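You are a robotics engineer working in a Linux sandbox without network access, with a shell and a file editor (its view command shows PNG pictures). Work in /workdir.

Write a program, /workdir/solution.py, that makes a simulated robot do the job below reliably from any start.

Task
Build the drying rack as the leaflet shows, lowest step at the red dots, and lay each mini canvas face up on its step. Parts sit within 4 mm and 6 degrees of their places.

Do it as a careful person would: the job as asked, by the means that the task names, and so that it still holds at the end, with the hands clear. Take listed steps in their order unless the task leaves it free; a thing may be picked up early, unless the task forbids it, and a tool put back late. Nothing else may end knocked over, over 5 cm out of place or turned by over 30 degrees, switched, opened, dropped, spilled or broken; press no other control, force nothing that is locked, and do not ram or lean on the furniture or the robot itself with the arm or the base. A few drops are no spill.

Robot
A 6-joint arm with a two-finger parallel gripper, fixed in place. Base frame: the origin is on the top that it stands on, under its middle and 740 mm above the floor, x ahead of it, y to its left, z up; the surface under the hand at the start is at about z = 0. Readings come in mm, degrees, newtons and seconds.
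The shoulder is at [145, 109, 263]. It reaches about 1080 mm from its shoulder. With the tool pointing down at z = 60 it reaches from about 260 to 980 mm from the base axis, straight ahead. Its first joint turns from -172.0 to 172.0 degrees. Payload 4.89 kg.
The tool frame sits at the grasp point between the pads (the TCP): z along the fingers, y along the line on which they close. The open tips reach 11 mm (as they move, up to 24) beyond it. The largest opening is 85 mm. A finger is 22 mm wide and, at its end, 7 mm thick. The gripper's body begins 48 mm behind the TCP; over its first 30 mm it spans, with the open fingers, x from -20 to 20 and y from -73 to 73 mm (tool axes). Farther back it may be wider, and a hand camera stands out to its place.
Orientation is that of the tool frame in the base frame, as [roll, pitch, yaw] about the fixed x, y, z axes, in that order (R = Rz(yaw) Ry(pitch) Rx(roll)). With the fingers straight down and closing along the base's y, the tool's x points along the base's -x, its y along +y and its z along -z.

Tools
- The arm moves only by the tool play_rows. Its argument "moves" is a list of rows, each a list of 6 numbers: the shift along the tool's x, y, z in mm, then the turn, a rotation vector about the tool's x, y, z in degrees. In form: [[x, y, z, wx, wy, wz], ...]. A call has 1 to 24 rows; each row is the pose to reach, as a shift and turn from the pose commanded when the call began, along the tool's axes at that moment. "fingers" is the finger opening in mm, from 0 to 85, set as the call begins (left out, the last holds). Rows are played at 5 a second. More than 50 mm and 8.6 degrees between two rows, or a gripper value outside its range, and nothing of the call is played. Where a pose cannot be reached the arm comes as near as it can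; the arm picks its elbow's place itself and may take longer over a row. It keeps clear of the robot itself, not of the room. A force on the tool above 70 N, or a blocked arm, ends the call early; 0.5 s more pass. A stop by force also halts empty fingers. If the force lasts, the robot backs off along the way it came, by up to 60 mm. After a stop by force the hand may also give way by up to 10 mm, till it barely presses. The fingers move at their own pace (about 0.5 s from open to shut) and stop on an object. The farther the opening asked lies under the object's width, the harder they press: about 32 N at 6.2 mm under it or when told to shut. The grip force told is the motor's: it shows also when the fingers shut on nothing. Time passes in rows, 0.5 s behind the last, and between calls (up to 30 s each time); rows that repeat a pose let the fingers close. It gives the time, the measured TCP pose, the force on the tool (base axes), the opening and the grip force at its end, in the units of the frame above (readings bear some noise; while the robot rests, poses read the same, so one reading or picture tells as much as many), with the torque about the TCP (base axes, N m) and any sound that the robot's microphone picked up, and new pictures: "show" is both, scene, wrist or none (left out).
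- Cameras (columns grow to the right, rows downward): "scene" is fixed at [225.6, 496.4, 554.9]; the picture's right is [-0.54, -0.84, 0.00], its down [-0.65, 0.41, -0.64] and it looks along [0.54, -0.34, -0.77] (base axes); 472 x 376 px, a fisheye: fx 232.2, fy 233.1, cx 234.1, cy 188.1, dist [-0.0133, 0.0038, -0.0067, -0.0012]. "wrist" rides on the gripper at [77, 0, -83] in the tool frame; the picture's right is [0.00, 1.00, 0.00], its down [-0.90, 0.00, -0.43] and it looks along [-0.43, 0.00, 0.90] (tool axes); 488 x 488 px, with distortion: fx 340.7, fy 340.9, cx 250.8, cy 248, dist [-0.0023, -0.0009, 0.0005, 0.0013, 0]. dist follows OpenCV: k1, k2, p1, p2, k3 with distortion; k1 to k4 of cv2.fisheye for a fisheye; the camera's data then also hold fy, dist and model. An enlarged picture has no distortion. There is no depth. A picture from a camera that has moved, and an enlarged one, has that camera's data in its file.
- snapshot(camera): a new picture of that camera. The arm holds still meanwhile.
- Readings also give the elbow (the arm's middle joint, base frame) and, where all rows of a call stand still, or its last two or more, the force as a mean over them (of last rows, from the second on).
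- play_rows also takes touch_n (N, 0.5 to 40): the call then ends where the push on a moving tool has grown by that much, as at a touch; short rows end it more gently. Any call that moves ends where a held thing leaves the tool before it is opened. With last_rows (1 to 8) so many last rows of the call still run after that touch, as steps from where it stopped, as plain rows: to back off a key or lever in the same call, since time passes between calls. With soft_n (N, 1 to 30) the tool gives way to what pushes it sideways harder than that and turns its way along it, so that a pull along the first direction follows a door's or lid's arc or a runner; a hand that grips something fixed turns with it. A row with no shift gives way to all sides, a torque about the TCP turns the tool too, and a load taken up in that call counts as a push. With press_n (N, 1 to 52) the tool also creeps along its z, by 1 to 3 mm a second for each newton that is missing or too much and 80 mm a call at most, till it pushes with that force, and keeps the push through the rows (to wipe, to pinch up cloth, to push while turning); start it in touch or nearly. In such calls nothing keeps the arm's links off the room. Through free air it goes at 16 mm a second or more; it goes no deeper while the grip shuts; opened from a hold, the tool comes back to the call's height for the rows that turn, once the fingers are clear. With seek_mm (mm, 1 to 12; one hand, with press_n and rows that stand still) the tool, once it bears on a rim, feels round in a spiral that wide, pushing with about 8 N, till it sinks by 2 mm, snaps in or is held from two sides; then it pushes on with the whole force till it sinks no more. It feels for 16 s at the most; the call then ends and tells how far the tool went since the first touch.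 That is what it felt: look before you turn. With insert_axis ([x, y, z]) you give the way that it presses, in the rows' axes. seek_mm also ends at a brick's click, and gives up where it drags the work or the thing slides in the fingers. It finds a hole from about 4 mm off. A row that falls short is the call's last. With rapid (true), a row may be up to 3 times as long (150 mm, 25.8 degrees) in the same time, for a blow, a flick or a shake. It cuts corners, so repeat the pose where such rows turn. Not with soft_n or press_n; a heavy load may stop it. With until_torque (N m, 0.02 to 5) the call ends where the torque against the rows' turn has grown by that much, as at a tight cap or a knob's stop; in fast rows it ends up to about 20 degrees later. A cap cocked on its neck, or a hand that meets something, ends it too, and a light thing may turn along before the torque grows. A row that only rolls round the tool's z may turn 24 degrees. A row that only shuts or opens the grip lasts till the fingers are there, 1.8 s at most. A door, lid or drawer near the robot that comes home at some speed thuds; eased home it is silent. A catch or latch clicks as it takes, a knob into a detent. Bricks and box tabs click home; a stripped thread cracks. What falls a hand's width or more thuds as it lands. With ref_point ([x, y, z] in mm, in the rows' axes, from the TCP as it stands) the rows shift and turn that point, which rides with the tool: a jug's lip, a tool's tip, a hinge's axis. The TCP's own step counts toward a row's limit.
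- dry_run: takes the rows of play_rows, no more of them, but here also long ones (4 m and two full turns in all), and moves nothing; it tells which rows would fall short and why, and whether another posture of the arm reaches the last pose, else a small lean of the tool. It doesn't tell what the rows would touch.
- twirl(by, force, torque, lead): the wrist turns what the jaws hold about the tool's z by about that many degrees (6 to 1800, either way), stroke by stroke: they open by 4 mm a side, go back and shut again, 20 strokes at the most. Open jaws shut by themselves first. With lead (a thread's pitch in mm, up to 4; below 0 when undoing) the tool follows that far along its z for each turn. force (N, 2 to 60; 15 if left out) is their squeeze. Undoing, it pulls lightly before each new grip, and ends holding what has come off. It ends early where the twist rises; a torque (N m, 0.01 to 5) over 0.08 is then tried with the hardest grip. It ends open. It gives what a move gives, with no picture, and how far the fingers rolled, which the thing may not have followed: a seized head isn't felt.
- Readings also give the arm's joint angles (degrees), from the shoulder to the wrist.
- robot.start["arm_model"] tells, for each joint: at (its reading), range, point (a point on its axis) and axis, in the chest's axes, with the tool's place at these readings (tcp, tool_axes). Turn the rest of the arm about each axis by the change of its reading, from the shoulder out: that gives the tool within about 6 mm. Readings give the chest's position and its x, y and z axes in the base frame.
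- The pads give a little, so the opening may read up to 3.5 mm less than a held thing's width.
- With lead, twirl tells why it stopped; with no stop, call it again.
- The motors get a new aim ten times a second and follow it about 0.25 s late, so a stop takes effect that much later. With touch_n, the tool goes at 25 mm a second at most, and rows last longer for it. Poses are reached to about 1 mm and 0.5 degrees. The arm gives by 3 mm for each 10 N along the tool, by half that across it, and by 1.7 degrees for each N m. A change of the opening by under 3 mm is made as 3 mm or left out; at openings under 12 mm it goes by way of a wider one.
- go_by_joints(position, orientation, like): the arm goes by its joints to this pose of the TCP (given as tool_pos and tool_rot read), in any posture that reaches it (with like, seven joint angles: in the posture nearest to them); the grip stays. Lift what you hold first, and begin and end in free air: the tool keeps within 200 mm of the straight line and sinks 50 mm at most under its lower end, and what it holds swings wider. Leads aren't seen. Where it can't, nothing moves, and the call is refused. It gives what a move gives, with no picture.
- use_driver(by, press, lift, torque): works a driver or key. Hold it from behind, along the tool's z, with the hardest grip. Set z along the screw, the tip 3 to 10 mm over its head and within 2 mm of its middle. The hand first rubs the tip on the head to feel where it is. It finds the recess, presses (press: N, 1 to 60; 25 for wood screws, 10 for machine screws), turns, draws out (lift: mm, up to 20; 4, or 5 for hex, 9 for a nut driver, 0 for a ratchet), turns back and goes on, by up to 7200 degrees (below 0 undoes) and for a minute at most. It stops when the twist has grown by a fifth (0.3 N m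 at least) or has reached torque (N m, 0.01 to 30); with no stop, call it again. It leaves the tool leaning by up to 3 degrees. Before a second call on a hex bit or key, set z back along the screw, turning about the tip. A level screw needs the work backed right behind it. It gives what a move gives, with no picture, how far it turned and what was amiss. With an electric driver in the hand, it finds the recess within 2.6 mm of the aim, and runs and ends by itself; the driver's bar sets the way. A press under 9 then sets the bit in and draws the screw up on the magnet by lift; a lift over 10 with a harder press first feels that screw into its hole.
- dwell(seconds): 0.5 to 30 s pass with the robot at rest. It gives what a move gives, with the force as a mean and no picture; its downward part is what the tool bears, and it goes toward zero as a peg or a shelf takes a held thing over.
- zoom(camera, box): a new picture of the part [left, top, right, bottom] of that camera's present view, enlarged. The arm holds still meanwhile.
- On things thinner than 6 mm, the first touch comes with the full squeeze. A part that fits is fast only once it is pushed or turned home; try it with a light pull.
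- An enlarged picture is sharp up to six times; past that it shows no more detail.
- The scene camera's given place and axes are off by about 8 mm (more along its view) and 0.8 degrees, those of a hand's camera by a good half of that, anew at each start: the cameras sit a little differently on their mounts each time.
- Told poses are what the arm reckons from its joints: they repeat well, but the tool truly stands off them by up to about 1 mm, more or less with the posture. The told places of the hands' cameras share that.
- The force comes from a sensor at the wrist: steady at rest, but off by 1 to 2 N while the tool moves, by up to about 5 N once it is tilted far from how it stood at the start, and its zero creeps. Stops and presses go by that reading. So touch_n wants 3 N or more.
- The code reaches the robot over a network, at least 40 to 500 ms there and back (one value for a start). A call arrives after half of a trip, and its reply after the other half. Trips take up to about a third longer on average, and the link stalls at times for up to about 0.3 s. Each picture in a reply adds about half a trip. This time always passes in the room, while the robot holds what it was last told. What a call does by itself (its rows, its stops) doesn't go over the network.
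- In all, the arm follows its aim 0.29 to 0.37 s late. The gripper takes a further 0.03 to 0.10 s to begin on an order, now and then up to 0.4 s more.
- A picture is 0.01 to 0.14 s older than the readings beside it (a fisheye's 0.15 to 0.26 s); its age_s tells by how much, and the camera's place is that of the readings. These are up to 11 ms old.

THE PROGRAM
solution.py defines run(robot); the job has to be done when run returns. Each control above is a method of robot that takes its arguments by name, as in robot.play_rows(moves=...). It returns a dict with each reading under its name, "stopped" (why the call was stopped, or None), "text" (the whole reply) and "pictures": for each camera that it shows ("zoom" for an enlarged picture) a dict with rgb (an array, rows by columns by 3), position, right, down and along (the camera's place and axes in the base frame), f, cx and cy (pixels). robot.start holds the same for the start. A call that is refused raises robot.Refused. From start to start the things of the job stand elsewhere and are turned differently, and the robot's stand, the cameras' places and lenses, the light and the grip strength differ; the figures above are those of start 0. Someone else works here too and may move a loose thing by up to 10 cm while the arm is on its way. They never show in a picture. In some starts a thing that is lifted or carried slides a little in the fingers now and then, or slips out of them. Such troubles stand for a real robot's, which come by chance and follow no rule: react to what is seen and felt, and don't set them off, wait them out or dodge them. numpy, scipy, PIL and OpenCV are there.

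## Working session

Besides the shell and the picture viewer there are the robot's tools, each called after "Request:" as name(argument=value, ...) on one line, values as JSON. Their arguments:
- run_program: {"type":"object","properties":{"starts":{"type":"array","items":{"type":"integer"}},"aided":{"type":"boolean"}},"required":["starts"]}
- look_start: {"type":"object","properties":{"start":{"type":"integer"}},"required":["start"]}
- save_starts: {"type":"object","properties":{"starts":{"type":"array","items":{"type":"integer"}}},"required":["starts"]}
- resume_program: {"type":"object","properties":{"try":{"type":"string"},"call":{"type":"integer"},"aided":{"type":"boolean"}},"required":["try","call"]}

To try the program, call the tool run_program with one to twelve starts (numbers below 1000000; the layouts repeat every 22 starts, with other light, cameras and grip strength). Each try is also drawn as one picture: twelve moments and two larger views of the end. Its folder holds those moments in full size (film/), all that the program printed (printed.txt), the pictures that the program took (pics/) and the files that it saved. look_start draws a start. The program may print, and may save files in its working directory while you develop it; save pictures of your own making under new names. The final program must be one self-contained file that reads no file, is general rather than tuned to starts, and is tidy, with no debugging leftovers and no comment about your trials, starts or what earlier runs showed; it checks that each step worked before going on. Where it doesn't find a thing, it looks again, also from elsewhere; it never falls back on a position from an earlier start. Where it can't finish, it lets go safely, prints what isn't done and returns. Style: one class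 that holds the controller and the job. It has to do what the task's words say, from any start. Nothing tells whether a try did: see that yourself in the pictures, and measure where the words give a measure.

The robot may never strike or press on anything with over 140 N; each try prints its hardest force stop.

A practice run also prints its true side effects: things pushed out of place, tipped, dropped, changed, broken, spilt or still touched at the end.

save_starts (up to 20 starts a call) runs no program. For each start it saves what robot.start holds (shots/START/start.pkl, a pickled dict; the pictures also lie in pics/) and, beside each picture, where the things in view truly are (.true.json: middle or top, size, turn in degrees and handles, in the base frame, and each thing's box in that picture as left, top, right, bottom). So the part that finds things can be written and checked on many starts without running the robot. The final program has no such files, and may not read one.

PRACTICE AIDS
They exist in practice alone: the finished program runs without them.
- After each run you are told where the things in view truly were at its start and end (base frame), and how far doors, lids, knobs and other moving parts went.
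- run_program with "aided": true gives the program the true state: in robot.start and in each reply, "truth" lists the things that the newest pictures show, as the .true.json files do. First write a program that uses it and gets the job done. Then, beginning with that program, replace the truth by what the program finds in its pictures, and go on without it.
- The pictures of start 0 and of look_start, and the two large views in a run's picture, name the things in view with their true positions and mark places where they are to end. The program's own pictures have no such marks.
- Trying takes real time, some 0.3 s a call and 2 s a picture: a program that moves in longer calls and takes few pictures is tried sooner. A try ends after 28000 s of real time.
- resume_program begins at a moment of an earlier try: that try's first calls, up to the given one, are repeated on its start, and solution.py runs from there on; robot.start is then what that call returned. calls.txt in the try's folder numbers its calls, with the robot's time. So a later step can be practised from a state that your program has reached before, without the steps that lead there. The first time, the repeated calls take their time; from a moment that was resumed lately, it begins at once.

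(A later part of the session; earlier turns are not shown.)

```bash
cd /workdir; sed -n 1,400p dev/p5_job.py
```

```text
# ---------------------------------------------------------------- the controller and the job

ZOOM = [70, 15, 420, 365]
SURVEY = ((-68, 55), (-60, 0), (-20, 0), (20, 0), (60, 0), (72, -45))
BASE_VIEWS = ((0, 400, (0, 0), 0), (75, 400, (0, 0), 0), (-75, 400, (0, 0), 0),
              (0, 340, (20, 0), 80), (0, 340, (-20, 0), -80), (0, 340, (0, 20), 0))
TWO_SIDES, OTHER_SIDES = ((-12, -10), (12, 10)), ((20, -20), (-20, 10))
ALL_SIDES = ((-30, -10), (0, -40), (30, -10), (0, 30))
VIEW_TURNS = np.array(list(product(range(-40, 41, 10), range(-50, 31, 10), range(-180, 180, 30))))
BETWEEN_PADS = (1, 0, 1, 0, 1, 0)
LINK_RADII = (55, 55, 55, 45, 45, 45)
HAND_MARKS = ((0, 0, 0), (0, 0, -240), (80, 0, -96))
WELL_PLACED, STILL_PLACED = 2.4, 3.4
ROUTE_HEIGHTS = (110, 150, 190, 230, 270, 320, 380, 450, 520)
MOST_TRIES, LONGEST_SLIDE, TALLEST_PART = 14, 46, 160


class Trouble(Exception):
    """Something did not go as planned."""


class NoWay(Trouble):
    """The arm has no clear way to a pose."""


class NoGrip(Trouble):
    """There is no room for the hand at a part."""


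class Unseen(Trouble):
    """A part cannot be found."""


def backed(poses, distance):
    """Tool poses drawn back in the plane of the fingers, as steeply upward as it allows."""
    poses, across = np.array(poses), poses[..., :3, 1]
    poses[..., :3, 3] += distance * unit(UP - across * across[..., 2:])
    return poses


def misfit(kind, pose, goal):
    """How far a part's gauge points are from where they should be."""
    return min(norm(apply(pose - goal @ twin, kind.gauge), axis=1).max() for _, twin in kind.twins)


class Job:
    """The arm's controller and the job that it does."""

    def __init__(self, robot):
        self.robot, self.readings = robot, {}
        self.note(robot.start)
        self.aim = self.tool
        self.hub = np.add(robot.start["chest position"], robot.start["arm_model"]["point"][0])
        self.mount = inv(self.tool) @ camera_pose(robot.start["pictures"]["wrist"])
        self.cast, self.table, self.bare, self.base = 0.0, None, None, None
        self.walls, self.things, self.shunned = [], [], []
        self.held, self.hints, self.shaken, self.doubts = None, {}, False, 0
        self.steps = leaflet_steps()
        self.random = np.random.default_rng(0)

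    # ------------------------------------------------------------ moving

    def note(self, reply):
        self.readings.update(reply)
        self.tool = shift(*self.readings["tool_pos"])
        self.tool[:3, :3] = Rotation.from_euler("xyz", self.readings["tool_rot"], degrees=True).as_matrix()
        self.gap = float(np.clip(self.readings["finger_gap"], 0, 85))

    def play(self, poses, **options):
        """Moves through the poses and tells whether nothing stopped the arm."""
        start, stopped = self.aim, None
        for first in range(0, len(poses), 24):
            part = np.array(poses[first:first + 24])
            self.note(self.robot.play_rows(moves=untwist(inv(self.aim) @ part).tolist(), **options))
            self.aim, stopped = part[-1], self.readings["stopped"]
            if stopped:
                break
        if not stopped and apart(self.aim, self.tool)[0] > 1.5:
            self.note(self.robot.play_rows(moves=[[0] * 6] * 2))
        if stopped or apart(self.aim, self.tool)[0] > 1.5 or apart(self.aim, start)[0] > 100:
            self.aim = self.tool
        if self.held and self.gap < self.held.gaps[1] - 4.5:
            lost, self.held = self.held, None
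            self.hints[lost.kind.name], self.shaken = (self.tool @ lost.grip)[:3, 3], True
            raise Trouble(f"the {lost.kind.name} slipped out")
        return not stopped

    def move(self, goal, step=34.0):
        if not self.play(line(self.aim, goal, step)):
            raise Trouble(self.readings["stopped"])

    def feel(self, goal, force=5):
        """Moves slowly until something is touched and tells how far is left to go."""
        untouched = self.play(line(self.aim, goal, 1.6), touch_n=force)
        left = apart(self.tool, goal)[0]
        if untouched and left > 3:
            self.shunned.append(shift(z=40) @ goal)
        return left

    def fingers(self, opening):
        self.play([self.aim] * 3, fingers=opening)

    def load(self):
        """Points of the held part in the tool's frame, and those that its far end would pass if it swung down."""
        pads, down = tip_reach(self.gap) * UP, -self.aim[2, :3]
        points = apply(self.held.grip, self.held.kind.edges(500 * UP).mean(1)[::2])
        middle = apply(self.held.grip, skin(self.held.kind)[0]).mean(0) - pads
        swing = np.degrees(np.arctan2(np.cross(middle, down)[1], middle[::2] @ down[::2]))
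        swing = np.clip(swing, -90, 90) * (abs(np.cross(middle, down)[1]) > 4)
        far = points[np.argsort(norm(points - pads, axis=1))[-6:]] - pads
        return points, pads + np.vstack([apply(turn("y", part * swing / 3), far) for part in (1, 2, 3)])

    def room(self, poses, gaps=None, skip=None):
        """For tool poses, the margins to the robot itself and to everything around it: those of the hand
        as it is, with its load, or else those of the bare hand as it shuts from one gap to another."""
        load, swung = self.load() if self.held and not gaps else np.zeros((2, 0, 3))
        own, links = posture(poses, self.hub, load)
        centres, radii = hand_spheres(*(gaps or (self.gap, self.gap)))
        points = np.concatenate([apply(poses, np.vstack([centres, load, swung])), links], -2)
        free = points[..., 2]
        for corner, inward in self.walls:
            free = np.minimum(free, (points[..., :2] - corner) @ inward)
        free = np.minimum(free, to_things(points, self.others(skip)))
        return np.array([own, (free - np.r_[radii, np.zeros(len(load) + len(swung)), LINK_RADII]).min(-1)])

    def shun(self, poses):
        """An extra cost for tool poses like those to which no way was found."""
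        marks = apply(poses, HAND_MARKS)
        return sum(200 * np.exp(-(norm(marks - apply(pose, HAND_MARKS), axis=-1).max(-1) / 60) ** 2) for pose in self.shunned)

    def routes(self, goal):
        """Ways out, up, round and down to a pose, the short ones first. A load is drawn in before it is swung
        round, and while a part is missing all ways pass over the height that it may have."""
        ends = np.array([self.aim, goal])
        places = np.array([about_hub(end, self.hub) for end in ends])
        least = 0
        if sum(map(self.missing, PARTS)) > bool(self.held):
            least = TALLEST_PART - (self.load()[0] @ self.aim[2, :3]).min() if self.held else TALLEST_PART + 25
        heights = {tuple(np.maximum(places[:, 2], max(height, least))) for height in ROUTE_HEIGHTS}
        drawn_in = min(places[1, 1] - places[0, 1], 0) if self.held else 0
        outward = list(product({0, 70, 150, -80, -170, drawn_in}, (0, 70, 150, -80, -170), [0]))
        outward += [(out, last, out) for out, last in product((70, 150), (0, 70))]
        for height, out, long_way in sorted(product(heights, outward, (False, True)), key=lambda way: (
                sum(way[0]) + np.abs(np.subtract(way[1], (drawn_in, 0, 0))).sum() + 250 * way[2])):
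            aside = moved_to(ends[0], places[0] + [0, out[2], 0], self.hub)
            up, over = moved_to(ends, np.c_[places[:, 0], places[:, 1] + out[:2], height], self.hub)
            legs = (line(ends[0], aside), line(aside, up), sweep(up, over, self.hub, long_way), line(over, goal))
            yield np.concatenate([leg for leg in legs if max(apart(leg[0], leg[-1])) > 1e-3] + [[goal]])

    def reachable(self, path):
        rows = untwist(inv(self.aim) @ path[np.linspace(0, len(path) - 1, min(len(path), 24)).round().astype(int)])
        for before, turned in zip(rows[:, 3:], rows[1:, 3:]):
            if norm(turned - before) > 180:
                turned -= 360 * unit(turned)
        try:
            return "would fall short" not in self.robot.dry_run(moves=rows.tolist())["text"]
        except self.robot.Refused:
            return False

    def clear_routes(self, goal):
        """The ways to a pose that keep well clear of everything, and after them those that nearly do."""
        ends = np.array([self.aim, goal])
        at_ends = self.room(ends)
        wanted = np.array([[15], [35 if self.held else 25]])

        def shortfall(path, most=wanted):
            away = norm(path[:, :3, 3] - ends[:, None, :3, 3], axis=-1)
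            needed = np.minimum((at_ends[..., None] - 2 + [[[0.05]], [[0.15]]] * away).min(1), most)
            return (np.maximum(needed - self.room(path), 0) * [[2], [1]]).sum(0)

        tight = []
        for path in self.routes(goal):
            lack = norm(shortfall(path))
            if lack:
                tight.append((lack, path))
            else:
                yield path
        for rank, (_, path) in enumerate(sorted(tight, key=itemgetter(0))[:12]):
            path = bent(path, shortfall, self.random) if rank < 3 else path
            if not shortfall(path, wanted / 4).any():
                yield path

    def travel(self, goal):
        path = next((path for path in islice(self.clear_routes(goal), 16) if self.reachable(path)), None)
        if path is None:
            self.shunned.append(goal)
            raise NoWay("there is no clear way")
        if not self.play(path):
            raise Trouble(self.readings["stopped"])

    def raised(self, tool):
        """A tool pose raised until the load is clear even if it swings down, or as far as there is room for that."""
        heights = np.arange(0, 200, 10)
        column = twist(np.outer(heights, np.eye(6)[2])) @ tool
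        own, free = self.room(column)
        margins = np.array([own, self.room(column, self.held.gaps)[1]])
        within = np.minimum.accumulate((margins >= np.minimum(margins[:, :1] - 2, 10)).all(0))
        return column[np.argmax(np.where(within, np.minimum(free, 20) - heights / 20, -np.inf))]

    def haul(self, tool):
        """Takes the load straight up, and on to above a tool pose."""
        start = self.raised(self.aim)
        if apart(start, self.aim)[0] > 1:
            self.move(start, 20)
        self.travel(self.raised(shift(z=self.held.kind.lift) @ tool))

    # ------------------------------------------------------------ looking

    def look(self, zoom=False):
        reply = self.robot.zoom(camera="wrist", box=ZOOM) if zoom else self.robot.snapshot(camera="wrist")
        self.note(reply)
        view = make_view(reply["pictures"]["zoom" if zoom else "wrist"], self.tool, self.mount, self.gap)
        view.colours = colours(view, self.cast)
        return view

    def look_at(self, target, distance, tilt, spin=0, earlier=()):
        """An enlarged view of a point, tilted and spun about as asked and not from where an earlier one was taken."""
        azimuth = about_hub(shift(*target), self.hub)[0]
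        zeros = np.zeros((len(VIEW_TURNS), 5))
        cameras = (shift(*target) @ turn("z", azimuth) @ twist(np.c_[zeros[:, :3], VIEW_TURNS[:, :2], zeros[:, 0]])
                   @ twist(np.c_[zeros, VIEW_TURNS[:, 2]]) @ DOWN @ turn("z", 90) @ shift(z=-distance) @ turn("x", -10))
        poses = cameras @ inv(self.mount)
        costs = norm(VIEW_TURNS[:, :2] - tilt, axis=1) + abs((VIEW_TURNS[:, 2] - spin + 180) % 360 - 180) / 4
        costs += 3 * np.maximum([[25], [45]] - self.room(poses), 0).sum(0)
        costs += sum(60 * ramp(norm(cameras[:, :3, 3] - view.camera[:3, 3], axis=1), 110, 30) for view in earlier)
        sight = apply(self.mount, np.outer((0.35, 0.55, 0.75), distance * UP))
        costs += np.maximum(10 - posture(poses, self.hub, sight)[0], 0)
        for _ in range(5):
            with suppress(NoWay):
                self.travel(poses[np.argmin(costs + self.shun(poses))])
                return self.look(zoom=True)
        raise NoWay("the place cannot be looked at")

    def look_round(self, target, distance, tilts=TWO_SIDES):
        views = []
        for tilt in tilts:
            views.append(self.look_at(target, distance, tilt, earlier=views))
        return views

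    def survey(self, offset=0):
        """Views of the whole table from high up."""
        views = []
        for azimuth, spin in SURVEY[::1 if about_hub(self.aim, self.hub)[0] < 0 else -1]:
            for nearer in (0, 6, 12):
                with suppress(NoWay):
                    self.travel(shift(*self.hub[:2]) @ turn("z", azimuth + offset - nearer * np.sign(azimuth))
                                @ shift(360, 0, 600) @ turn("y", 3) @ DOWN @ turn("z", spin))
                    views.append(self.look())
                    break
        if not views:
            raise NoWay("the table cannot be looked over")
        return views

    def others(self, skip):
        return [thing for thing in self.things if thing is not skip]

    def solids(self, skip=None):
        return [(thing.pose, box) for thing in self.others(skip) for box in thing.kind.boxes]

    def find_rack(self, views, offset):
        """Finds the table, the leaflet and the base, and measures the camera's place on the hand by the base."""
        self.cast = colour_cast(views)
        for view in views:
            view.colours = colours(view, self.cast)
        self.table, self.bare = table_top(views)
        self.walls = [(a, unit(b - a)[::-1] * [-1, 1]) for a, b in zip(self.table, np.roll(self.table, -1, 0))
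                      if norm(b - a) > 300 and to_segment(self.hub[:2], a, b) > 300]
        self.things = [SimpleNamespace(kind=STAND, pose=np.eye(4))]
        bases = [pose for pose, score in search(views, BASE.marks, 0, self.table, self.solids(), 1, 2) if score > 0.9]
        if not bases:
            raise Trouble("the base is not to be seen")
        base = SimpleNamespace(kind=BASE, pose=bases[0])
        self.things.append(base)
        for foot, _ in search(views, LEAFLET.marks, 0, self.table, self.solids(), 1, 3):
            sheet, _ = fit(views, LEAFLET, foot @ LEAFLET_SHEET, (25, 25, 0, 0, 0, 5), frame=foot)
            self.things.append(SimpleNamespace(kind=LEAFLET, pose=sheet))
        close = [self.look_at(apply(base.pose, [(0, aside + 3 * offset, BASE_TOP)])[0], distance, tilt, spin + 4 * offset)
                 for aside, distance, tilt, spin in BASE_VIEWS]
        rim = apply(base.pose, BASE_OUTLINE.edges(UP).mean(1))
        far = [view for view in views if sample(view.free, project(view, rim)).mean() > 0.7]
        mount, pose, agreement = calibrate(close + far, self.mount, base.pose)
        dots = [share(close, "red", apply(pose @ turn("z", spin), BASE.marks[-1][2])) for spin in (0, 180)]
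        if agreement.min() < max(0.8 * agreement.mean(), 0.4) or abs(pose[2, 3]) > 3 or abs(dots[0] - dots[1]) < 0.2:
            raise Trouble("the base or its red dots cannot be made out")
        self.mount, self.base = mount, base
        base.pose = pose @ turn("z", 180 * np.argmax(dots))
        for view in views:
            view.camera = view.tool @ mount

    def loose(self, kind):
        """The known parts of a kind that are not in their places."""
        return [thing for thing in self.things
                if thing.kind is kind and not any(step.thing is thing for step in self.steps)]

    def missing(self, kind):
        return sum(step.kind is kind and not step.thing for step in self.steps) - len(self.loose(kind))

    def forget(self, thing):
        self.things = self.others(thing)

    def mislay(self, thing):
        """Forgets a part, but for the place where to look for it first."""
        self.forget(thing)
        self.hints[thing.kind.name] = thing.pose[:3, 3]

    def candidates(self, views, kind, count):
        """Level poses and colour scores for a kind of part, best first; nothing lies high where the table was bare."""
        found = [(pose, score) for height in kind.heights
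                 for pose, score in search(views, kind.marks, height, self.table, self.solids(), count)
                 if height == min(kind.heights) or not self.bare_round(pose[:3, 3])]
        return sorted(found, key=itemgetter(1), reverse=True)

    def level_fits(self, views, kind, centre):
        """Poses and qualities of the parts of a kind that may stand near a point as they usually do;
        clear colours make up for faint edges."""
        fits = []
        for guess, score in self.candidates(views, kind, self.missing(kind) + 2):
            if score > 0.45 and norm(guess[:2, 3] - centre[:2]) < 130:
                pose, quality = fit(views, kind, guess, (12, 8, 0, 0, 0, 4), self.solids())
                fits.append((pose, quality + 0.08 * (score > 0.85) * ramp(quality, 0.5, 0.35)))
        return fits

    def adopt(self, views, kind, fits):
        """Notes as many of the good fits as parts of the kind are missing."""
        for pose, quality in sorted(fits, key=itemgetter(1), reverse=True):
            known = [apart(thing.pose, pose)[0] for thing in self.things if thing.kind is kind]
            if quality > 0.4 and self.missing(kind) > 0 and min(known, default=99) > 15:
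                self.things.append(SimpleNamespace(kind=kind, pose=self.right_way(views, kind, pose)))

    def inspect(self, kind, centre):
        views = self.look_round([*centre[:2], kind.boxes[0][5] + kind.heights[0]], 340)
        self.adopt(views, kind, self.level_fits(views, kind, centre))

    def recover(self, kind, far_views):
        """Finds a missing part, however it lies, from views that show it from afar."""
        count = self.missing(kind)
        clear = [pose for pose, score in self.candidates(far_views, kind, 1)[:1] if score > 0.85]
        for rough in clear + hunt([evidence(view, kind, self.things) for view in far_views], kind, self.table, 120)[:3]:
            centre = apply(rough, skin(kind)[0]).mean(0)
            views = self.look_round(centre, 350, ALL_SIDES)
            clues = [evidence(view, kind, self.things) for view in views]
            fits = [free_fit(views, kind, self.right_way(views, kind, guess), self.things)
                    for guess in hunt(clues, kind, self.table, 12)[:3]]
            level = [(pose, quality + 0.06) for pose, quality in self.level_fits(views, kind, centre)]
            fits = [(self.right_way(views, kind, pose), quality) for pose, quality in fits + level]
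            fits = [one for one in fits if plausible(clues, kind, one[0])] or [one for one in level if one[1] > 0.56]
            self.adopt(views, kind, sorted(fits, key=itemgetter(1))[-1:])
            if self.missing(kind) < count:
                return

    def right_way(self, views, kind, pose):
        """Of the poses in which a part has the same outline, the one that its colours speak for, or the most upright."""
        def likeness(cost, one):
            solids = [(one, box) for box in kind.boxes] + self.solids()
            return 0.01 * one[2, 2] - cost + sum(weight * share(views, colour, apply(one, points), solids, 0.15)
                                                 for weight, colour, points in kind.tells)

        return max(((cost, pose @ flip) for cost, flip in kind.flips), key=lambda way: likeness(*way))[1]

    def find(self, kind, views):
        """Inspects the likeliest places in the survey's views until no part of the kind is missing."""
        places = [pose[:3, 3] for pose, _ in self.candidates(views, kind, self.missing(kind) + 2)]
        for _ in range(3):
            if self.missing(kind) <= 0 or not places:
                return
            group = [place for place in places[:len(kind.heights) * self.missing(kind)] if norm(place - places[0]) < 200]
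            centre = np.mean(group, 0) if len(group) > 2 else places[0]
            self.inspect(kind, centre)
            places = [place for place in places if norm(place - centre) > 100]

    def nearest_loose(self, kind):
        """A part of the kind to take next; a missing one is sought where it was last seen, and then everywhere."""
        hint = self.hints.pop(kind.name, None)
        if self.missing(kind) > 0 and hint is not None:
            self.recover(kind, self.look_round([*hint[:2], 40], 450))
        if not self.loose(kind):
            views = self.survey(self.random.uniform(-6, 6))
            self.recover(kind, views)
            self.find(kind, views)
        if not self.loose(kind):
            raise Unseen(f"no {kind.name} is to be seen")
        return min(self.loose(kind), key=lambda thing: apart(thing.pose, self.base.pose)[0])

    def check_base(self, views):
        """Follows the base, with the parts on it, if it has been moved."""
        base, solids = self.base, self.solids(self.base)
        pose, quality = fit(views, BASE_OUTLINE, base.pose, (4, 4, 0, 0, 0, 1.5), solids)
        if quality < 0.4:
            pose, _ = max((fit(views, BASE, base.pose @ shift(x, y), (30, 30, 0, 0, 0, 15), solids)
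                           for x, y in product((0, -60, 60), repeat=2)), key=itemgetter(1))
            pose, quality = fit(views, BASE_OUTLINE, pose, (4, 4, 0, 0, 0, 1.5), solids)
        if quality > 0.45 and misfit(TRAY, pose, base.pose) > 1.2:
            motion = pose @ inv(base.pose)
            for thing in [base] + [step.thing for step in self.steps if step.thing]:
                thing.pose = motion @ thing.pose

    def sighting(self, step, views):
        """The pose of a step's part if the views show it at or near its place."""
```

```bash
cd /workdir; sed -n 400,780p dev/p5_job.py
```

```text
        """The pose of a step's part if the views show it at or near its place."""
        kind, solids = step.kind, self.solids()
        usual = np.minimum(kind.play, (2, 2, 0.7, 0.5, 0.4, 1))
        pose, quality = refit(views, kind, self.base.pose @ step.place, usual, kind.play, solids)
        _, colour, points = kind.marks[0]
        if quality + 0.5 * share(views, colour, apply(pose, points), solids) > 0.64:
            return self.right_way(views, kind, further_along(views, kind, pose, solids))
        return None

    def review(self, steps, tolerance=STILL_PLACED):
        """Checks that the parts of these steps are in their places, and reopens the steps where two looks deny it."""
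        centre = apply(self.base.pose, [(0, 0, 90)])[0]
        views = self.look_round(centre, 340)
        self.check_base(views)
        for step in steps:
            thing, goal = step.thing, self.base.pose @ step.place
            self.forget(thing)
            pose = self.sighting(step, views)
            if (pose is None or misfit(step.kind, pose, goal) > tolerance) and len(views) == len(TWO_SIDES):
                self.things.append(thing)
                views = views + self.look_round(centre, 310, OTHER_SIDES)
                self.forget(thing)
                pose = self.sighting(step, views)
            if pose is None:
                step.thing, self.hints[step.kind.name] = None, goal[:3, 3]
            else:
                thing.pose = pose
                self.things.append(thing)
                step.thing = thing if misfit(step.kind, pose, goal) < tolerance else None

    # ------------------------------------------------------------ handling

    def grip_costs(self, thing, poses, taking=False, least=-0.5):
        """For poses of a part, how awkward each of its grips is there; infinite where the hand has not the least room."""
        kind = thing.kind
        tools = np.array(poses)[:, None] @ np.array([grip.take if taking else grip.hold for grip in kind.grips])
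        costs = np.full(tools.shape[:2], np.inf)
        for gaps in {grip.gaps for grip in kind.grips}:
            usable = [grip.gaps == gaps for grip in kind.grips] & (tools[..., 2, 2] < -0.3) & (abs(tools[..., 2, 1]) < 0.8)
            usable[usable] = (self.room(tools[usable], gaps, thing) > [[1], [least]]).all(0)
            way = np.array([backed(tools[usable], distance) for distance in (0, kind.hover, kind.hover + 30)]
                           + [shift(z=kind.lift + height) @ tools[usable] for height in (0, 80)])
            own, free = self.room(way, gaps, thing)
            awkward = (3 * np.maximum(18 - own[:-1].min(0), 0) + 6 * np.maximum(5 - free[:-1].min(0), 0)
                       + 2 * np.clip(20 - free[-1], 0, 30) + self.shun(way[2]))
            costs[usable] = np.where((own[:-1].min(0) > 1) & (free[:-1].min(0) > least), awkward, np.inf)
        return costs

    def comes_free(self, thing, grip):
        """Whether a part can be raised in a grip without taking others along."""
        tool = thing.pose @ grip.take
        way = np.array([backed(tool, distance) for distance in range(10, 130, 6)]) @ inv(tool) @ thing.pose
        loose = [other for other in self.others(thing) if other.kind is RAIL or other.kind in CANVASES]
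        return to_things(apply(way, skin(thing.kind)[0]), loose).min() > -4

    def plan(self, thing, goal, chance):
        """The best grip for taking a part towards a goal, the pose to leave it in, and whether that is the goal;
        where no grip serves at both ends, the part is set down on the table on its way, once or twice."""
        kind = thing.kind
        plain = np.array([grip.cost for grip in kind.grips]) + chance * self.random.random(len(kind.grips))
        for least in (-0.5, -3):
            here = self.grip_costs(thing, [thing.pose], True, least)[0]
            here[[k for k in np.flatnonzero(np.isfinite(here)) if not self.comes_free(thing, kind.grips[k])]] = np.inf
            if np.isfinite(here).any():
                break
        else:
            raise NoGrip(f"the {kind.name} cannot be gripped")
        poses = [goal @ twin for _, twin in kind.twins]
        onward = plain + self.grip_costs(thing, poses) + [[cost] for cost, _ in kind.twins]
        for stops in range(3):
            if np.isfinite(here + onward).any():
                pose, grip = np.unravel_index((here + onward).argmin(), onward.shape)
                return kind.grips[grip], poses[pose], stops == 0
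            if stops == 0:
                poses, effort = self.free_spots(thing)
                between = self.grip_costs(thing, poses)
            onward = plain + between + (effort + (between + onward.min(0)).min(1))[:, None]
        raise NoGrip(f"the {kind.name} cannot be brought to its place")

    def free_places(self, thing):
        """Three places on the bare table, within easy reach and not far from a part, and their costs."""
        places = np.array([shift(*self.hub[:2]) @ turn("z", azimuth) @ shift(radius)
                           for azimuth, radius in product(range(-90, 91, 4), range(340, 701, 20))])
        points = places[:, :3, 3]
        free = np.minimum(self.bare_round(points), to_things(points, self.others(thing)))
        costs = norm(points - thing.pose[:3, 3], axis=1) / 30 + np.maximum(150 - free, 0)
        for _ in range(3):
            best = costs.argmin()
            yield places[best], costs[best]
            costs[norm(points - points[best], axis=1) < 90] = np.inf

    def bare_round(self, points):
        """How far the table is bare around points."""
        return sample(self.bare, (points[..., 1::-1] - CORNER[::-1]) / CELL)

    def free_spots(self, thing):
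        """Poses on the bare table in which a part can be set down, and their costs."""
        poses, efforts = [], []
        for (place, cost), spin, (k, rest) in product(self.free_places(thing), range(0, 360, 30), enumerate(thing.kind.rests)):
            poses.append(place @ turn("z", spin) @ rest)
            margin = self.bare_round(apply(poses[-1], thing.kind.edges(500 * UP).mean(1))).min()
            efforts.append(cost + 10 * max(25 - margin, 0) + 60 * (k > 0))
        return poses, np.array(efforts)

    def feel_grip(self, swing=0.5):
        """Looks how the held part sits between the fingers, in which it may well have swung by so many
        degrees, and tells whether that is known; where the light is poor time and again, the last hold is trusted."""
        held, views = self.held, [self.look()]
        pads = self.tool @ shift(z=tip_reach(self.gap) - 6)
        guess, slid = self.tool @ held.grip, (held.kind.slides[0], 1.2, held.kind.slides[1], 0.3, 12, 0.6)
        pose, quality = refit(views, held.kind, guess, (1.5, 1.2, 1.2, 0.2, swing, 0.6), slid, frame=self.tool)
        if quality < 0.42:
            swung = max((fit(views, held.kind, pads @ turn("y", angle) @ inv(pads) @ guess, slid, frame=pads)
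                         for angle in (-80, -60, -40, -20, 20, 40, 60, 80)), key=itemgetter(1))
            pose, quality = swung if swung[1] > max(quality + 0.1, 0.42) else (pose, quality)
        if quality > 0.35:
            held.grip = twist(untwist(inv(self.tool) @ pose @ inv(held.grip)) * BETWEEN_PADS) @ held.grip
            return True
        self.doubts += 1
        return self.doubts > 6

    def hand_fits(self, goal):
        """Whether there is room for the hand when the part, as it sits in the fingers now, is at a goal."""
        tool = goal @ inv(self.held.grip)
        return tool[2, 2] < -0.3 and (self.room(np.array([tool, backed(tool, 40)]), self.held.gaps) > -2).all()

    def pick(self, thing, grip):
        """Takes a part, once a look from just above shows that it is still there."""
        kind, (opening, width) = thing.kind, grip.gaps
        self.fingers(opening)
        self.travel(backed(thing.pose @ grip.take, kind.hover + 30))
        self.move(backed(thing.pose @ grip.take, kind.hover), 8)
        views, solids = [self.look()], self.solids(thing)
        pose, quality = fit(views, kind, thing.pose, (2.7, 2.7, 0, 0, 0, 1.5), solids, shift(*thing.pose[:3, 3]))
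        there = quality > 0.35 and further_along(views, kind, pose, solids) is pose
        if there:
            thing.pose = pose
            self.move(backed(pose @ grip.take, kind.hover), 8)
        if there and self.feel(pose @ grip.take) < 1.5:
            self.fingers(width - 7)
            if abs(self.gap + 1.5 - width) < 3:
                self.forget(thing)
                self.held = SimpleNamespace(kind=kind, grip=inv(grip.hold), gaps=grip.gaps, taken=pose @ grip.take,
                                            origin=pose @ grip.take @ inv(grip.hold))
                self.move(backed(self.aim, kind.lift), 6)
                return
            self.fingers(opening)
        self.move(backed(self.aim, kind.hover + 30), 10)
        self.mislay(thing)
        raise Trouble(f"the {kind.name} is not where it was")

    def seat(self, goal):
        """Lowers the held part until it bears, shifting it a little where it catches; tells whether it got down."""
        kind = self.held.kind
        for x, y in ((0, 0), (0, 0), (1.3, 0), (-1.3, 0), (0, 1.2), (0, -1.2)):
            if not self.hand_fits(goal):
                break
            tool = goal @ shift(x, y) @ inv(self.held.grip)
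            if apart(self.aim, tool)[1] > 4:
                self.move(shift(z=max(self.aim[2, 3] - tool[2, 3], kind.lift)) @ tool, 8)
            self.move(shift(z=kind.entry) @ tool, 12)
            self.feel(shift(z=-5) @ tool)
            if -3.4 < self.tool[2, 3] - tool[2, 3] < kind.drop:
                return True
            self.move(shift(z=kind.lift) @ tool, 8)
            if not self.feel_grip(4):
                break
        return False

    def release(self):
        """Opens the fingers, draws the hand back and notes where the part was left."""
        held, self.held = self.held, None
        thing = SimpleNamespace(kind=held.kind, pose=self.tool @ held.grip)
        self.things.append(thing)
        self.fingers(held.gaps[0])
        self.move(backed(self.aim, held.kind.hover + 25), 10)
        return thing

    def carry(self, thing, grip, goal):
        """Takes a part to a goal, watching how it sits in the fingers."""
        kind = thing.kind
        self.pick(thing, grip)
        if not self.feel_grip() or apart(inv(self.held.grip), grip.hold)[0] > kind.slack:
            raise Trouble(f"the {kind.name} slid in the fingers")
        self.haul(goal @ inv(self.held.grip))
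        if not self.feel_grip() or not self.seat(goal):
            self.shaken = True
            raise Trouble(f"the {kind.name} does not go down in its place")
        return self.release()

    def put_back(self):
        """Returns the held part to where it came from, if it sits well enough in the fingers for that."""
        held = self.held
        if self.feel_grip() and self.hand_fits(held.origin):
            if apart(self.aim, backed(held.taken, held.kind.lift))[0] > 10:
                self.haul(held.origin @ inv(held.grip))
            if self.feel_grip() and self.seat(held.origin):
                self.release()

    def lay_down(self):
        """Lays the held part on the bare table, or a side where it stood; an end that hangs down is drawn out flat."""
        held, tool = self.held, self.held.taken
        points = apply(held.origin, skin(held.kind)[0])
        if held.kind is not SIDE:
            level = shift(*-points.mean(0)[:2], -points[:, 2].min()) @ held.taken
            tools = np.array([place @ turn("z", spin) @ level for (place, _), spin in product(
                self.free_places(SimpleNamespace(pose=self.aim)), range(0, 360, 30))])
            room = np.minimum(self.room(np.array([shift(z=z) @ tools for z in (20, 180)]), held.gaps), 40).sum((0, 1))
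            tool = tools[np.argmax(room - self.shun(shift(z=120) @ tools) - np.arange(len(tools)) // 12 * 10)]
        offsets = (apply(tool @ inv(held.taken), points) - tool[:3, 3]) * [1, 1, 0]
        heavy = unit(offsets.mean(0))
        reach = (offsets @ heavy).max()
        self.haul(tool)
        self.move(shift(z=self.aim[2, 3] - tool[2, 3]) @ tool, 8)
        angles = np.linspace(np.arcsin(min(self.feel(tool, 4) / reach, 1)), 0, 24)
        self.play([shift(*reach * (np.sin(angle) * UP - 1.1 * (np.cos(angle) - np.cos(angles[0])) * heavy)) @ tool
                   for angle in angles], touch_n=15)
        self.mislay(self.release())

    def set_down(self):
        """Lowers the held part onto whatever is under it."""
        self.feel(shift(z=-self.aim[2, 3]) @ self.aim)
        self.mislay(self.release())

    def let_go(self):
        """Frees the hand in the most careful way that works."""
        for way in (self.put_back, self.lay_down, self.lay_down, self.set_down):
            with suppress(Trouble):
                if self.held:
                    way()

    # ------------------------------------------------------------ the job

    def exposed(self):
        """The steps that are done and whose parts nothing lies on."""
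        return [step for step in self.steps if step.thing and not any(self.steps[k].thing for k in step.covers)]

    def next_step(self):
        """The first open step that is still worth a try and needs no step that is open."""
        blocked = set()
        for k, step in enumerate(self.steps):
            if not step.thing:
                if k not in blocked and step.tries < MOST_TRIES:
                    return step
                blocked.update(step.covers)
        return None

    def bring(self, thing, goal, chance):
        """Carries a part to a goal and returns it; where that takes a new grip, it is left on the way for now."""
        grip, place, final = self.plan(thing, goal, chance)
        thing = self.carry(thing, grip, place)
        if final:
            return thing
        self.mislay(thing)
        return None

    def dig_out(self, thing, step):
        """Takes the rails and canvases near a fallen part back to where they lay, until it can follow them."""
        column = apply(np.array([shift(z=z) for z in range(0, 130, 6)]) @ thing.pose, skin(thing.kind)[0])
        while True:
            near = [(to_things(column, [other.thing]).min(), other) for other in self.exposed()
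                    if other.kind is RAIL or other.kind in CANVASES]
            near = [other for distance, other in sorted(near, key=itemgetter(0)) if distance < 60]
            for other in near:
                with suppress(NoGrip):
                    plan = self.plan(other.thing, other.home, 0)
                    taken, other.thing = other.thing, None
                    self.carry(taken, *plan[:2])
                    break
            else:
                self.mislay(thing)
                raise NoGrip(f"the {thing.kind.name} cannot be gripped")
            with suppress(NoGrip):
                self.bring(thing, step.home, 0)
                return

    def do(self, step):
        """Brings a part to the step's place, or nearer to it; after a mishap the rack is looked over first."""
        thing, goal = self.nearest_loose(step.kind), self.base.pose @ step.place
        if misfit(step.kind, thing.pose, goal) < WELL_PLACED:
            step.thing = thing
            return
        if self.shaken:
            clear = [other for other in self.exposed()
                     if to_things(apply(other.thing.pose, skin(other.kind)[0]), [thing]).min() > 35]
            self.shaken = len(clear) < len(self.exposed())
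            self.review(clear)
            if self.next_step() is not step:
                return
        if step.home is None or thing.pose[2, 3] < 15 and thing.pose[2, 2] > 0.9995:
            step.home = thing.pose
        try:
            step.thing = self.bring(thing, goal, 8 * step.tries)
        except NoGrip:
            self.dig_out(thing, step)
        if step.thing:
            self.review([step], WELL_PLACED if step.tries < 3 else STILL_PLACED)

    def slide_needed(self):
        """How far the base has to slide back for the rack to be clear of the robot's own stand."""
        corners = np.vstack([apply(step.place, step.kind.edges(500 * UP).reshape(-1, 3)) for step in self.steps])
        for distance in range(LONGEST_SLIDE):
            if to_box(apply(self.base.pose @ shift(distance), corners), PLATE[:4] + (0, 300)).min() > 2:
                return distance
        return LONGEST_SLIDE

    def slide_base(self, distance):
        """Pushes the base straight back with shut fingers at the inside of its rear rim."""
        tools = np.array([self.base.pose @ shift(88, 0, 31.5) @ turn("z", spin) @ DOWN @ shift(z=-tip_reach(0))
                          for spin in (90, -90)])
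        tool = tools[np.argmax(np.minimum(self.room(shift(z=40) @ tools), 60).sum(0) - self.shun(tools))]
        back = self.base.pose[:3, 0]
        self.fingers(0)
        self.travel(shift(z=40) @ tool)
        self.move(shift(z=12) @ tool, 8)
        if self.feel(tool) < 1.5:
            self.feel(shift(*back * (distance + 13)) @ tool, 30)
            self.base.pose = self.base.pose @ shift(max(back @ (self.tool - tool)[:3, 3] - 10, 0))
            self.move(shift(*back * -6) @ self.aim, 3)
        self.move(shift(z=50) @ self.aim, 10)
        self.review([])

    def prepare(self):
        """Finds the base and the parts, from other places if the first look is not enough."""
        self.move(shift(z=max(380 - self.aim[2, 3], 0)) @ self.aim)
        for offset in (0, 6, -6):
            try:
                views = self.survey(offset)
                self.find_rack(views, offset)
                break
            except Trouble as trouble:
                print("Looking round:", trouble)
        else:
            raise Trouble("the base is not to be found")
        for kind in PARTS:
            with suppress(Trouble):
                self.find(kind, views)

    def make_room(self):
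        start = self.base.pose
        for _ in range(3):
            distance = self.slide_needed()
            if distance:
                with suppress(Trouble):
                    self.slide_base(min(distance + 2, max(LONGEST_SLIDE - apart(start, self.base.pose)[0], 0)))

    def build(self):
        told = None
        while step := self.next_step():
            effort = 1
            try:
                self.do(step)
                if not self.next_step() or self.next_step().kind is CANVASES[0] and step.kind is RAIL:
                    self.review(self.exposed())
            except Trouble as trouble:
                if str(trouble) != told:
                    told = str(trouble)
                    print(f"Taking up the {step.kind.name} again: {told}")
                effort = {NoWay: 0.4, NoGrip: 4, Unseen: 3}.get(type(trouble), 1)
                self.let_go()
            step.tries += effort

    def run(self):
        try:
            self.prepare()
            self.make_room()
            self.build()
        except (Trouble, self.robot.Refused) as trouble:
            print("Giving up:", trouble)
            self.let_go()
        undone = [step.kind.name for step in self.steps if not step.thing]
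        print("Not in place: " + ", ".join(undone) if undone else "The rack is built and the canvases lie on it.")


def run(robot):
    Job(robot).run()
```

```bash
cd /workdir; cat dev/lib2.py; cat dev/hooks.py; python3 dev/rep.py 039_start54 735 800 | cut -c1-220
```

```text
exec(open('/workdir/dev/rep.py').read().split("if __name__")[0])
def crop(v,items,centre,half,k=4):
    im=draw(v,items,k); c=(project(v,np.array([centre]))[0]*k).astype(int); h=half*k
    im=cv2.copyMakeBorder(im,h,h,h,h,0); return im[c[1]:c[1]+2*h,c[0]:c[0]+2*h]
KINDS=dict(KIND,base=BASE)
def job_at(L,i):
    """offline Job with the knowledge logged before entry i"""
    j=Job.__new__(Job); j.hub=np.array([60.,0,263]); j.steps=leaflet_steps(); j.random=np.random.default_rng(0); j.held=None; j.hints={}; j.shaken=False; j.doubts=0; j.shunned=[]
    r=[e['x'] for e in L if e['f']=='find_rack'][-1]; j.table=r['table']; j.mount=r['mount']
    j.bare=(r['bare'] if 'bare' in r else table_top([view(L,n) for n in range(6)])[1]).astype(np.float32)
    j.walls=[(a, unit(b - a)[::-1] * [-1, 1]) for a, b in zip(j.table, np.roll(j.table, -1, 0)) if norm(b - a) > 300 and to_segment(j.hub[:2], a, b) > 300]
    th=[e['x']['things'] for e in L[:i] if e['f'] in('review','inspect','find_rack','do','recover') and isinstance(e['x'],dict) and 'things' in e['x']][-1]
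    j.things=[SimpleNamespace(kind=KINDS.get(n) or (STAND if np.allclose(p,np.eye(4)) else LEAFLET),pose=p) for n,p,_ in th]
    j.base=[t for t in j.things if t.kind is BASE][0]
    e=[e for e in L[:i+1] if 'tool' in e][-1]; j.aim=j.tool=e['tool']; j.gap=e['gap']; j.cast=[e['x']['cast'] for e in L if e['f']=='look'][-1]
    for t,(n,p,placed) in zip(j.things,th):
        if placed: min((s for s in j.steps if s.kind is t.kind),key=lambda s:apart(j.base.pose@s.place,p)[0]).thing=t
    return j


# ---- practice hooks (not part of the final file)
import pickle, time, traceback
LOG = []
def _truth(job):
    return [(t['name'], t['centre'], t['yaw'], t['tilt'], t['foot_top_z']) for t in job.readings.get('truth') or []]
def _wrap(name, show):
    inner = getattr(Job, name)
    def outer(self, *a, **k):
        t0 = time.process_time(); r = err = None
        try:
            r = inner(self, *a, **k); return r
        except Exception as e:
            err = repr(e); raise
        finally:
            try: extra = show(self, a, k, r)
            except Exception as e: extra = repr(e)
            LOG.append(dict(f=name, t=self.readings['time'], cpu=time.process_time() - t0, tool=self.tool.copy(), gap=self.gap, force=self.readings['ft_force'], stopped=self.readings['stopped'], err=err, x=extra, truth=_truth(self), calls=CALLS[0]))
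    setattr(Job, name, outer)
CALLS = [0]; LAST = [0]; NV = [0]
def _view(s, a, k, r):
    r.n = NV[0]; NV[0] += 1
    return dict(n=r.n, png=cv2.imencode('.png', r.rgb.astype(np.uint8))[1], focal=r.focal, centre=r.centre, dist=r.dist, mount=s.mount, cast=s.cast)
_things = lambda s: [(getattr(t.kind, 'name', 'base' if t.kind is BASE else 'stand' if t.kind is STAND else 'leaflet'), t.pose.copy(), any(p.thing is t for p in s.steps)) for t in s.things]
_wrap('look', _view)
_wrap('play', lambda s, a, k, r: dict(n=len(a[0]), opt=k, goal=np.array(a[0][-1])))
_wrap('reachable', lambda s, a, k, r: r or dict(text=LAST[0]['text'][:260], goal=a[0][-1]))
_wrap('travel', lambda s, a, k, r: None)
_wrap('find_rack', lambda s, a, k, r: dict(rack=s.base and s.base.pose, mount=s.mount, table=s.table, bare=s.bare.astype(np.uint8), things=_things(s)))
_wrap('inspect', lambda s, a, k, r: dict(kind=a[0].name, things=_things(s)))
_wrap('recover', lambda s, a, k, r: dict(kind=a[0].name, things=_things(s)))
_wrap('slide_base', lambda s, a, k, r: dict(d=a[0], rack=s.base.pose))
_wrap('review', lambda s, a, k, r: dict(things=_things(s)))
_wrap('plan', lambda s, a, k, r: dict(kind=a[0].kind.name, pose=a[0].pose, r=r and (r[0].take, r[1], r[2], r[0].gaps)))
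_wrap('pick', lambda s, a, k, r: dict(kind=a[0].kind.name))
_wrap('feel_grip', lambda s, a, k, r: dict(kind=s.held.kind.name, grip=s.held.grip.copy()))
_wrap('seat', lambda s, a, k, r: dict(kind=s.held.kind.name, ok=r, left=(s.tool @ s.held.grip - a[0])[:3, 3]))
_wrap('release', lambda s, a, k, r: dict(kind=r.kind.name, pose=r.pose))
_wrap('do', lambda s, a, k, r: dict(kind=a[0].kind.name, ok=bool(a[0].thing), things=_things(s), hints=dict(s.hints)))
_fit = fit
def fit(views, shape, guess, spread, solids=(), frame=None):
    r = _fit(views, shape, guess, spread, solids, frame)
    LOG.append(dict(f='fit', kind=getattr(shape, 'name', 'other'), views=[v.n for v in views], guess=guess, spread=spread, solids=list(solids), frame=frame, pose=r[0], q=r[1]))
    return r
_search = search
def search(views, marks, height, *a, **k):
    r = _search(views, marks, height, *a, **k)
    LOG.append(dict(f='search', views=[v.n for v in views], colour=marks[0][1], height=height, r=r)); return r
_hunt = hunt
def hunt(views, kind, *a):
    r = _hunt(views, kind, *a); LOG.append(dict(f='hunt', kind=kind.name, views=[v.view.n for v in views], r=r[:4])); return r
STATE = None; DROPS = []; SCRIPT = None
_travel = Job.travel
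def _dropping(self, goal):
    """DROPS: [kind word, nth carry to skip, share of the way, offset] -> opens the fingers there"""
    d = next((d for d in DROPS if self.held and d[0] in self.held.kind.name), None)
    if not d: return _travel(self, goal)
    if apart(self.aim, goal)[0] < 85: return _travel(self, goal)
    DROPS.remove(d)
    if d[1] is None: return _travel(self, goal)
    path = next(p for p in self.clear_routes(goal) if self.reachable(p))
    self.play(path[:max(1, int(round(d[1] * len(path))))])
    if len(d) > 2:
        c = shift(*(self.tool @ self.held.grip)[:3, 3]); self.move(c @ twist(d[2]) @ inv(c) @ self.aim)
    self.robot.play_rows(moves=[[0] * 6] * 3, fingers=min(85, self.held.gaps[1] + 25)); self.fingers(0)
Job.travel = _dropping
def _resume(robot):
    import base64, zlib
    st = pickle.loads(zlib.decompress(base64.b64decode(STATE))); CALLS[0] = st['calls']
    j = Job.__new__(Job); j.robot, j.readings = robot, dict(st['readings']); j.note(robot.start); j.aim = j.tool
    j.hub = np.array([60., 0, 263]); j.steps = leaflet_steps(); j.random = np.random.default_rng(0); j.held = None; j.shunned = []
    j.shaken, j.doubts = False, 0
    for k in ("mount", "cast", "table", "walls", "hints"): setattr(j, k, st[k])
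    j.bare = st['bare'].astype(np.float32)
    kinds = dict({k.name: k for k in (TRAY, SIDE, RAIL, *CANVASES)}, base=BASE, leaflet=LEAFLET, stand=STAND)
    j.things = [SimpleNamespace(kind=kinds[n], pose=p) for n, p, _ in st['things']]
    j.base = [t for t in j.things if t.kind is BASE][0]
    for t, (n, p, placed) in zip(j.things, st['things']):
        if placed: min((s for s in j.steps if s.kind is t.kind), key=lambda s: apart(j.base.pose @ s.place, p)[0]).thing = t
    LOG.append(dict(f='find_rack', t=0, cpu=0, calls=0, err=None, tool=j.tool, gap=j.gap, truth=[], x=dict(rack=j.base.pose, mount=j.mount, table=j.table, bare=st['bare'], things=_things(j))))
    if SCRIPT: SCRIPT(j)
    else:
        j.prepare = lambda: None
        if j.steps[0].thing: j.make_room = lambda: None
        j.run()
class _Count:
    def __init__(s, robot): s._r = robot
    def __getattr__(s, n):
        v = getattr(s._r, n)
        if n in ('start', 'Refused'): return v
        def call(**k):
            CALLS[0] += 1; LAST[0] = v(**k); return LAST[0]
        return call
RANDOM = None
def run(robot):
    if RANDOM: DROPS[:] = RANDOM(np.random.default_rng(int(abs(sum(robot.start['pictures']['scene']['position'])) * 1000)))
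    if DROPS: print('drops', [(d[0], d[1] and round(d[1], 2)) for d in DROPS if d[1]])
    try:
        if STATE: _resume(_Count(robot))
        else: Job(_Count(robot)).run()
    except Exception: print(traceback.format_exc()[-900:])
    finally: pickle.dump(LOG, open('log.pkl', 'wb'))
737  fit green canvas [87] q0.48 moved [ 0.2 -0.8 -1.1  0.1  0.1 -0.6] [0.4 -1.1 3.5 p-0.5 y-0.4]
738  fit green canvas [87] q0.65 moved [-5.  -0.2 -5.4  0.   5.6 -0.1] [-4.8 -0.6 -0.8 p5.1 y0.1]
742  play {'touch_n': 5} left [ 0.5 -0.   3.9] gap 50.7 [0.2, 0.2, 1.3] stopped in row 11: the force on the tool 
743 SEAT t861 call 416 cpu0  True [ 0.6 -0.1 -1.2]
744  play {'fingers': 61} left [0. 0. 0.] gap 60.8 [0.5, 0.5, 0.9]  
756  fit green canvas [88, 89] q0.56 moved [ 2.  -0.7  0.   0.   0.   0.1] [-2.5 -0.6 0.2 p-0.1 y0.3]
757  fit green canvas [88, 89] q0.62 moved [ 4.5 -0.7  0.   0.  -0.   0.2] [-0.0 -0.7 0.2 p-0.1 y0.4]
758  fit green canvas [88, 89] q0.62 moved [-1.5 -0.  -0.   0.  -0.   0.1] [-0.0 -0.6 0.2 p-0.1 y0.4]
760 DO t872 call 424 cpu4 
761 PLAN magenta canvas True grip [ 30.    0.  -13.9   0.    0.    0. ] to [312.9 125.8 121.2   0.1  -0.  135.2] cpu0
762  play {'fingers': 61} left [0.  0.  0.1] gap 60.8 [-0.9, -1.5, 0.0]  
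768  fit magenta canvas [90] q0.59 moved [ 0.9  0.2  0.   0.   0.  -0.2] [0.4 -1.2 -0.5 p0.0 y-0.4]
769  fit magenta canvas [90] q0.59 moved [-4.  0. -0.  0.  0. -0.] [0.4 -1.2 -0.5 p0.0 y-0.5]
771  play {'touch_n': 5} left [-0.1 -0.1  0.4] gap 60.8 [1.0, -0.7, 0.7]  
772  play {'fingers': 43.8} left [-0.1 -0.   0.7] gap 50.7 [1.0, -0.7, 0.1]  
776  fit magenta canvas [91] q0.61 moved [ 0.3 -0.1 -0.   0.   0.  -0.2] [0.6 -1.5 0.0 p0.0 y-0.4]
777  fit magenta canvas [91] q0.61 moved [ 0.3 -0.1 -0.1  0.   0.1 -0.2] [0.7 -1.5 -0.0 p0.1 y-0.4]
783  fit magenta canvas [92] q0.39 moved [ 1.3 -0.7  0.3 -0.   0.1 -0.3] [2.5 -1.2 2.9 p0.1 y-0.3]
784  fit magenta canvas [92] q0.72 moved [ 0.1 -0.3 -5.1 -0.   5.2 -0. ] [1.3 -0.8 -2.6 p5.2 y-0.0]
788  play {'touch_n': 5} left [ 0.2 -0.3  4.6] gap 50.7 [0.5, 0.2, -0.1] stopped in row 11: the force on the tool 
789 SEAT t947 call 448 cpu0  True [ 0.  -0.4 -0.1]
790  play {'fingers': 61} left [-0.3  0.2  0. ] gap 60.8 [-0.5, 0.0, 0.3]  
```

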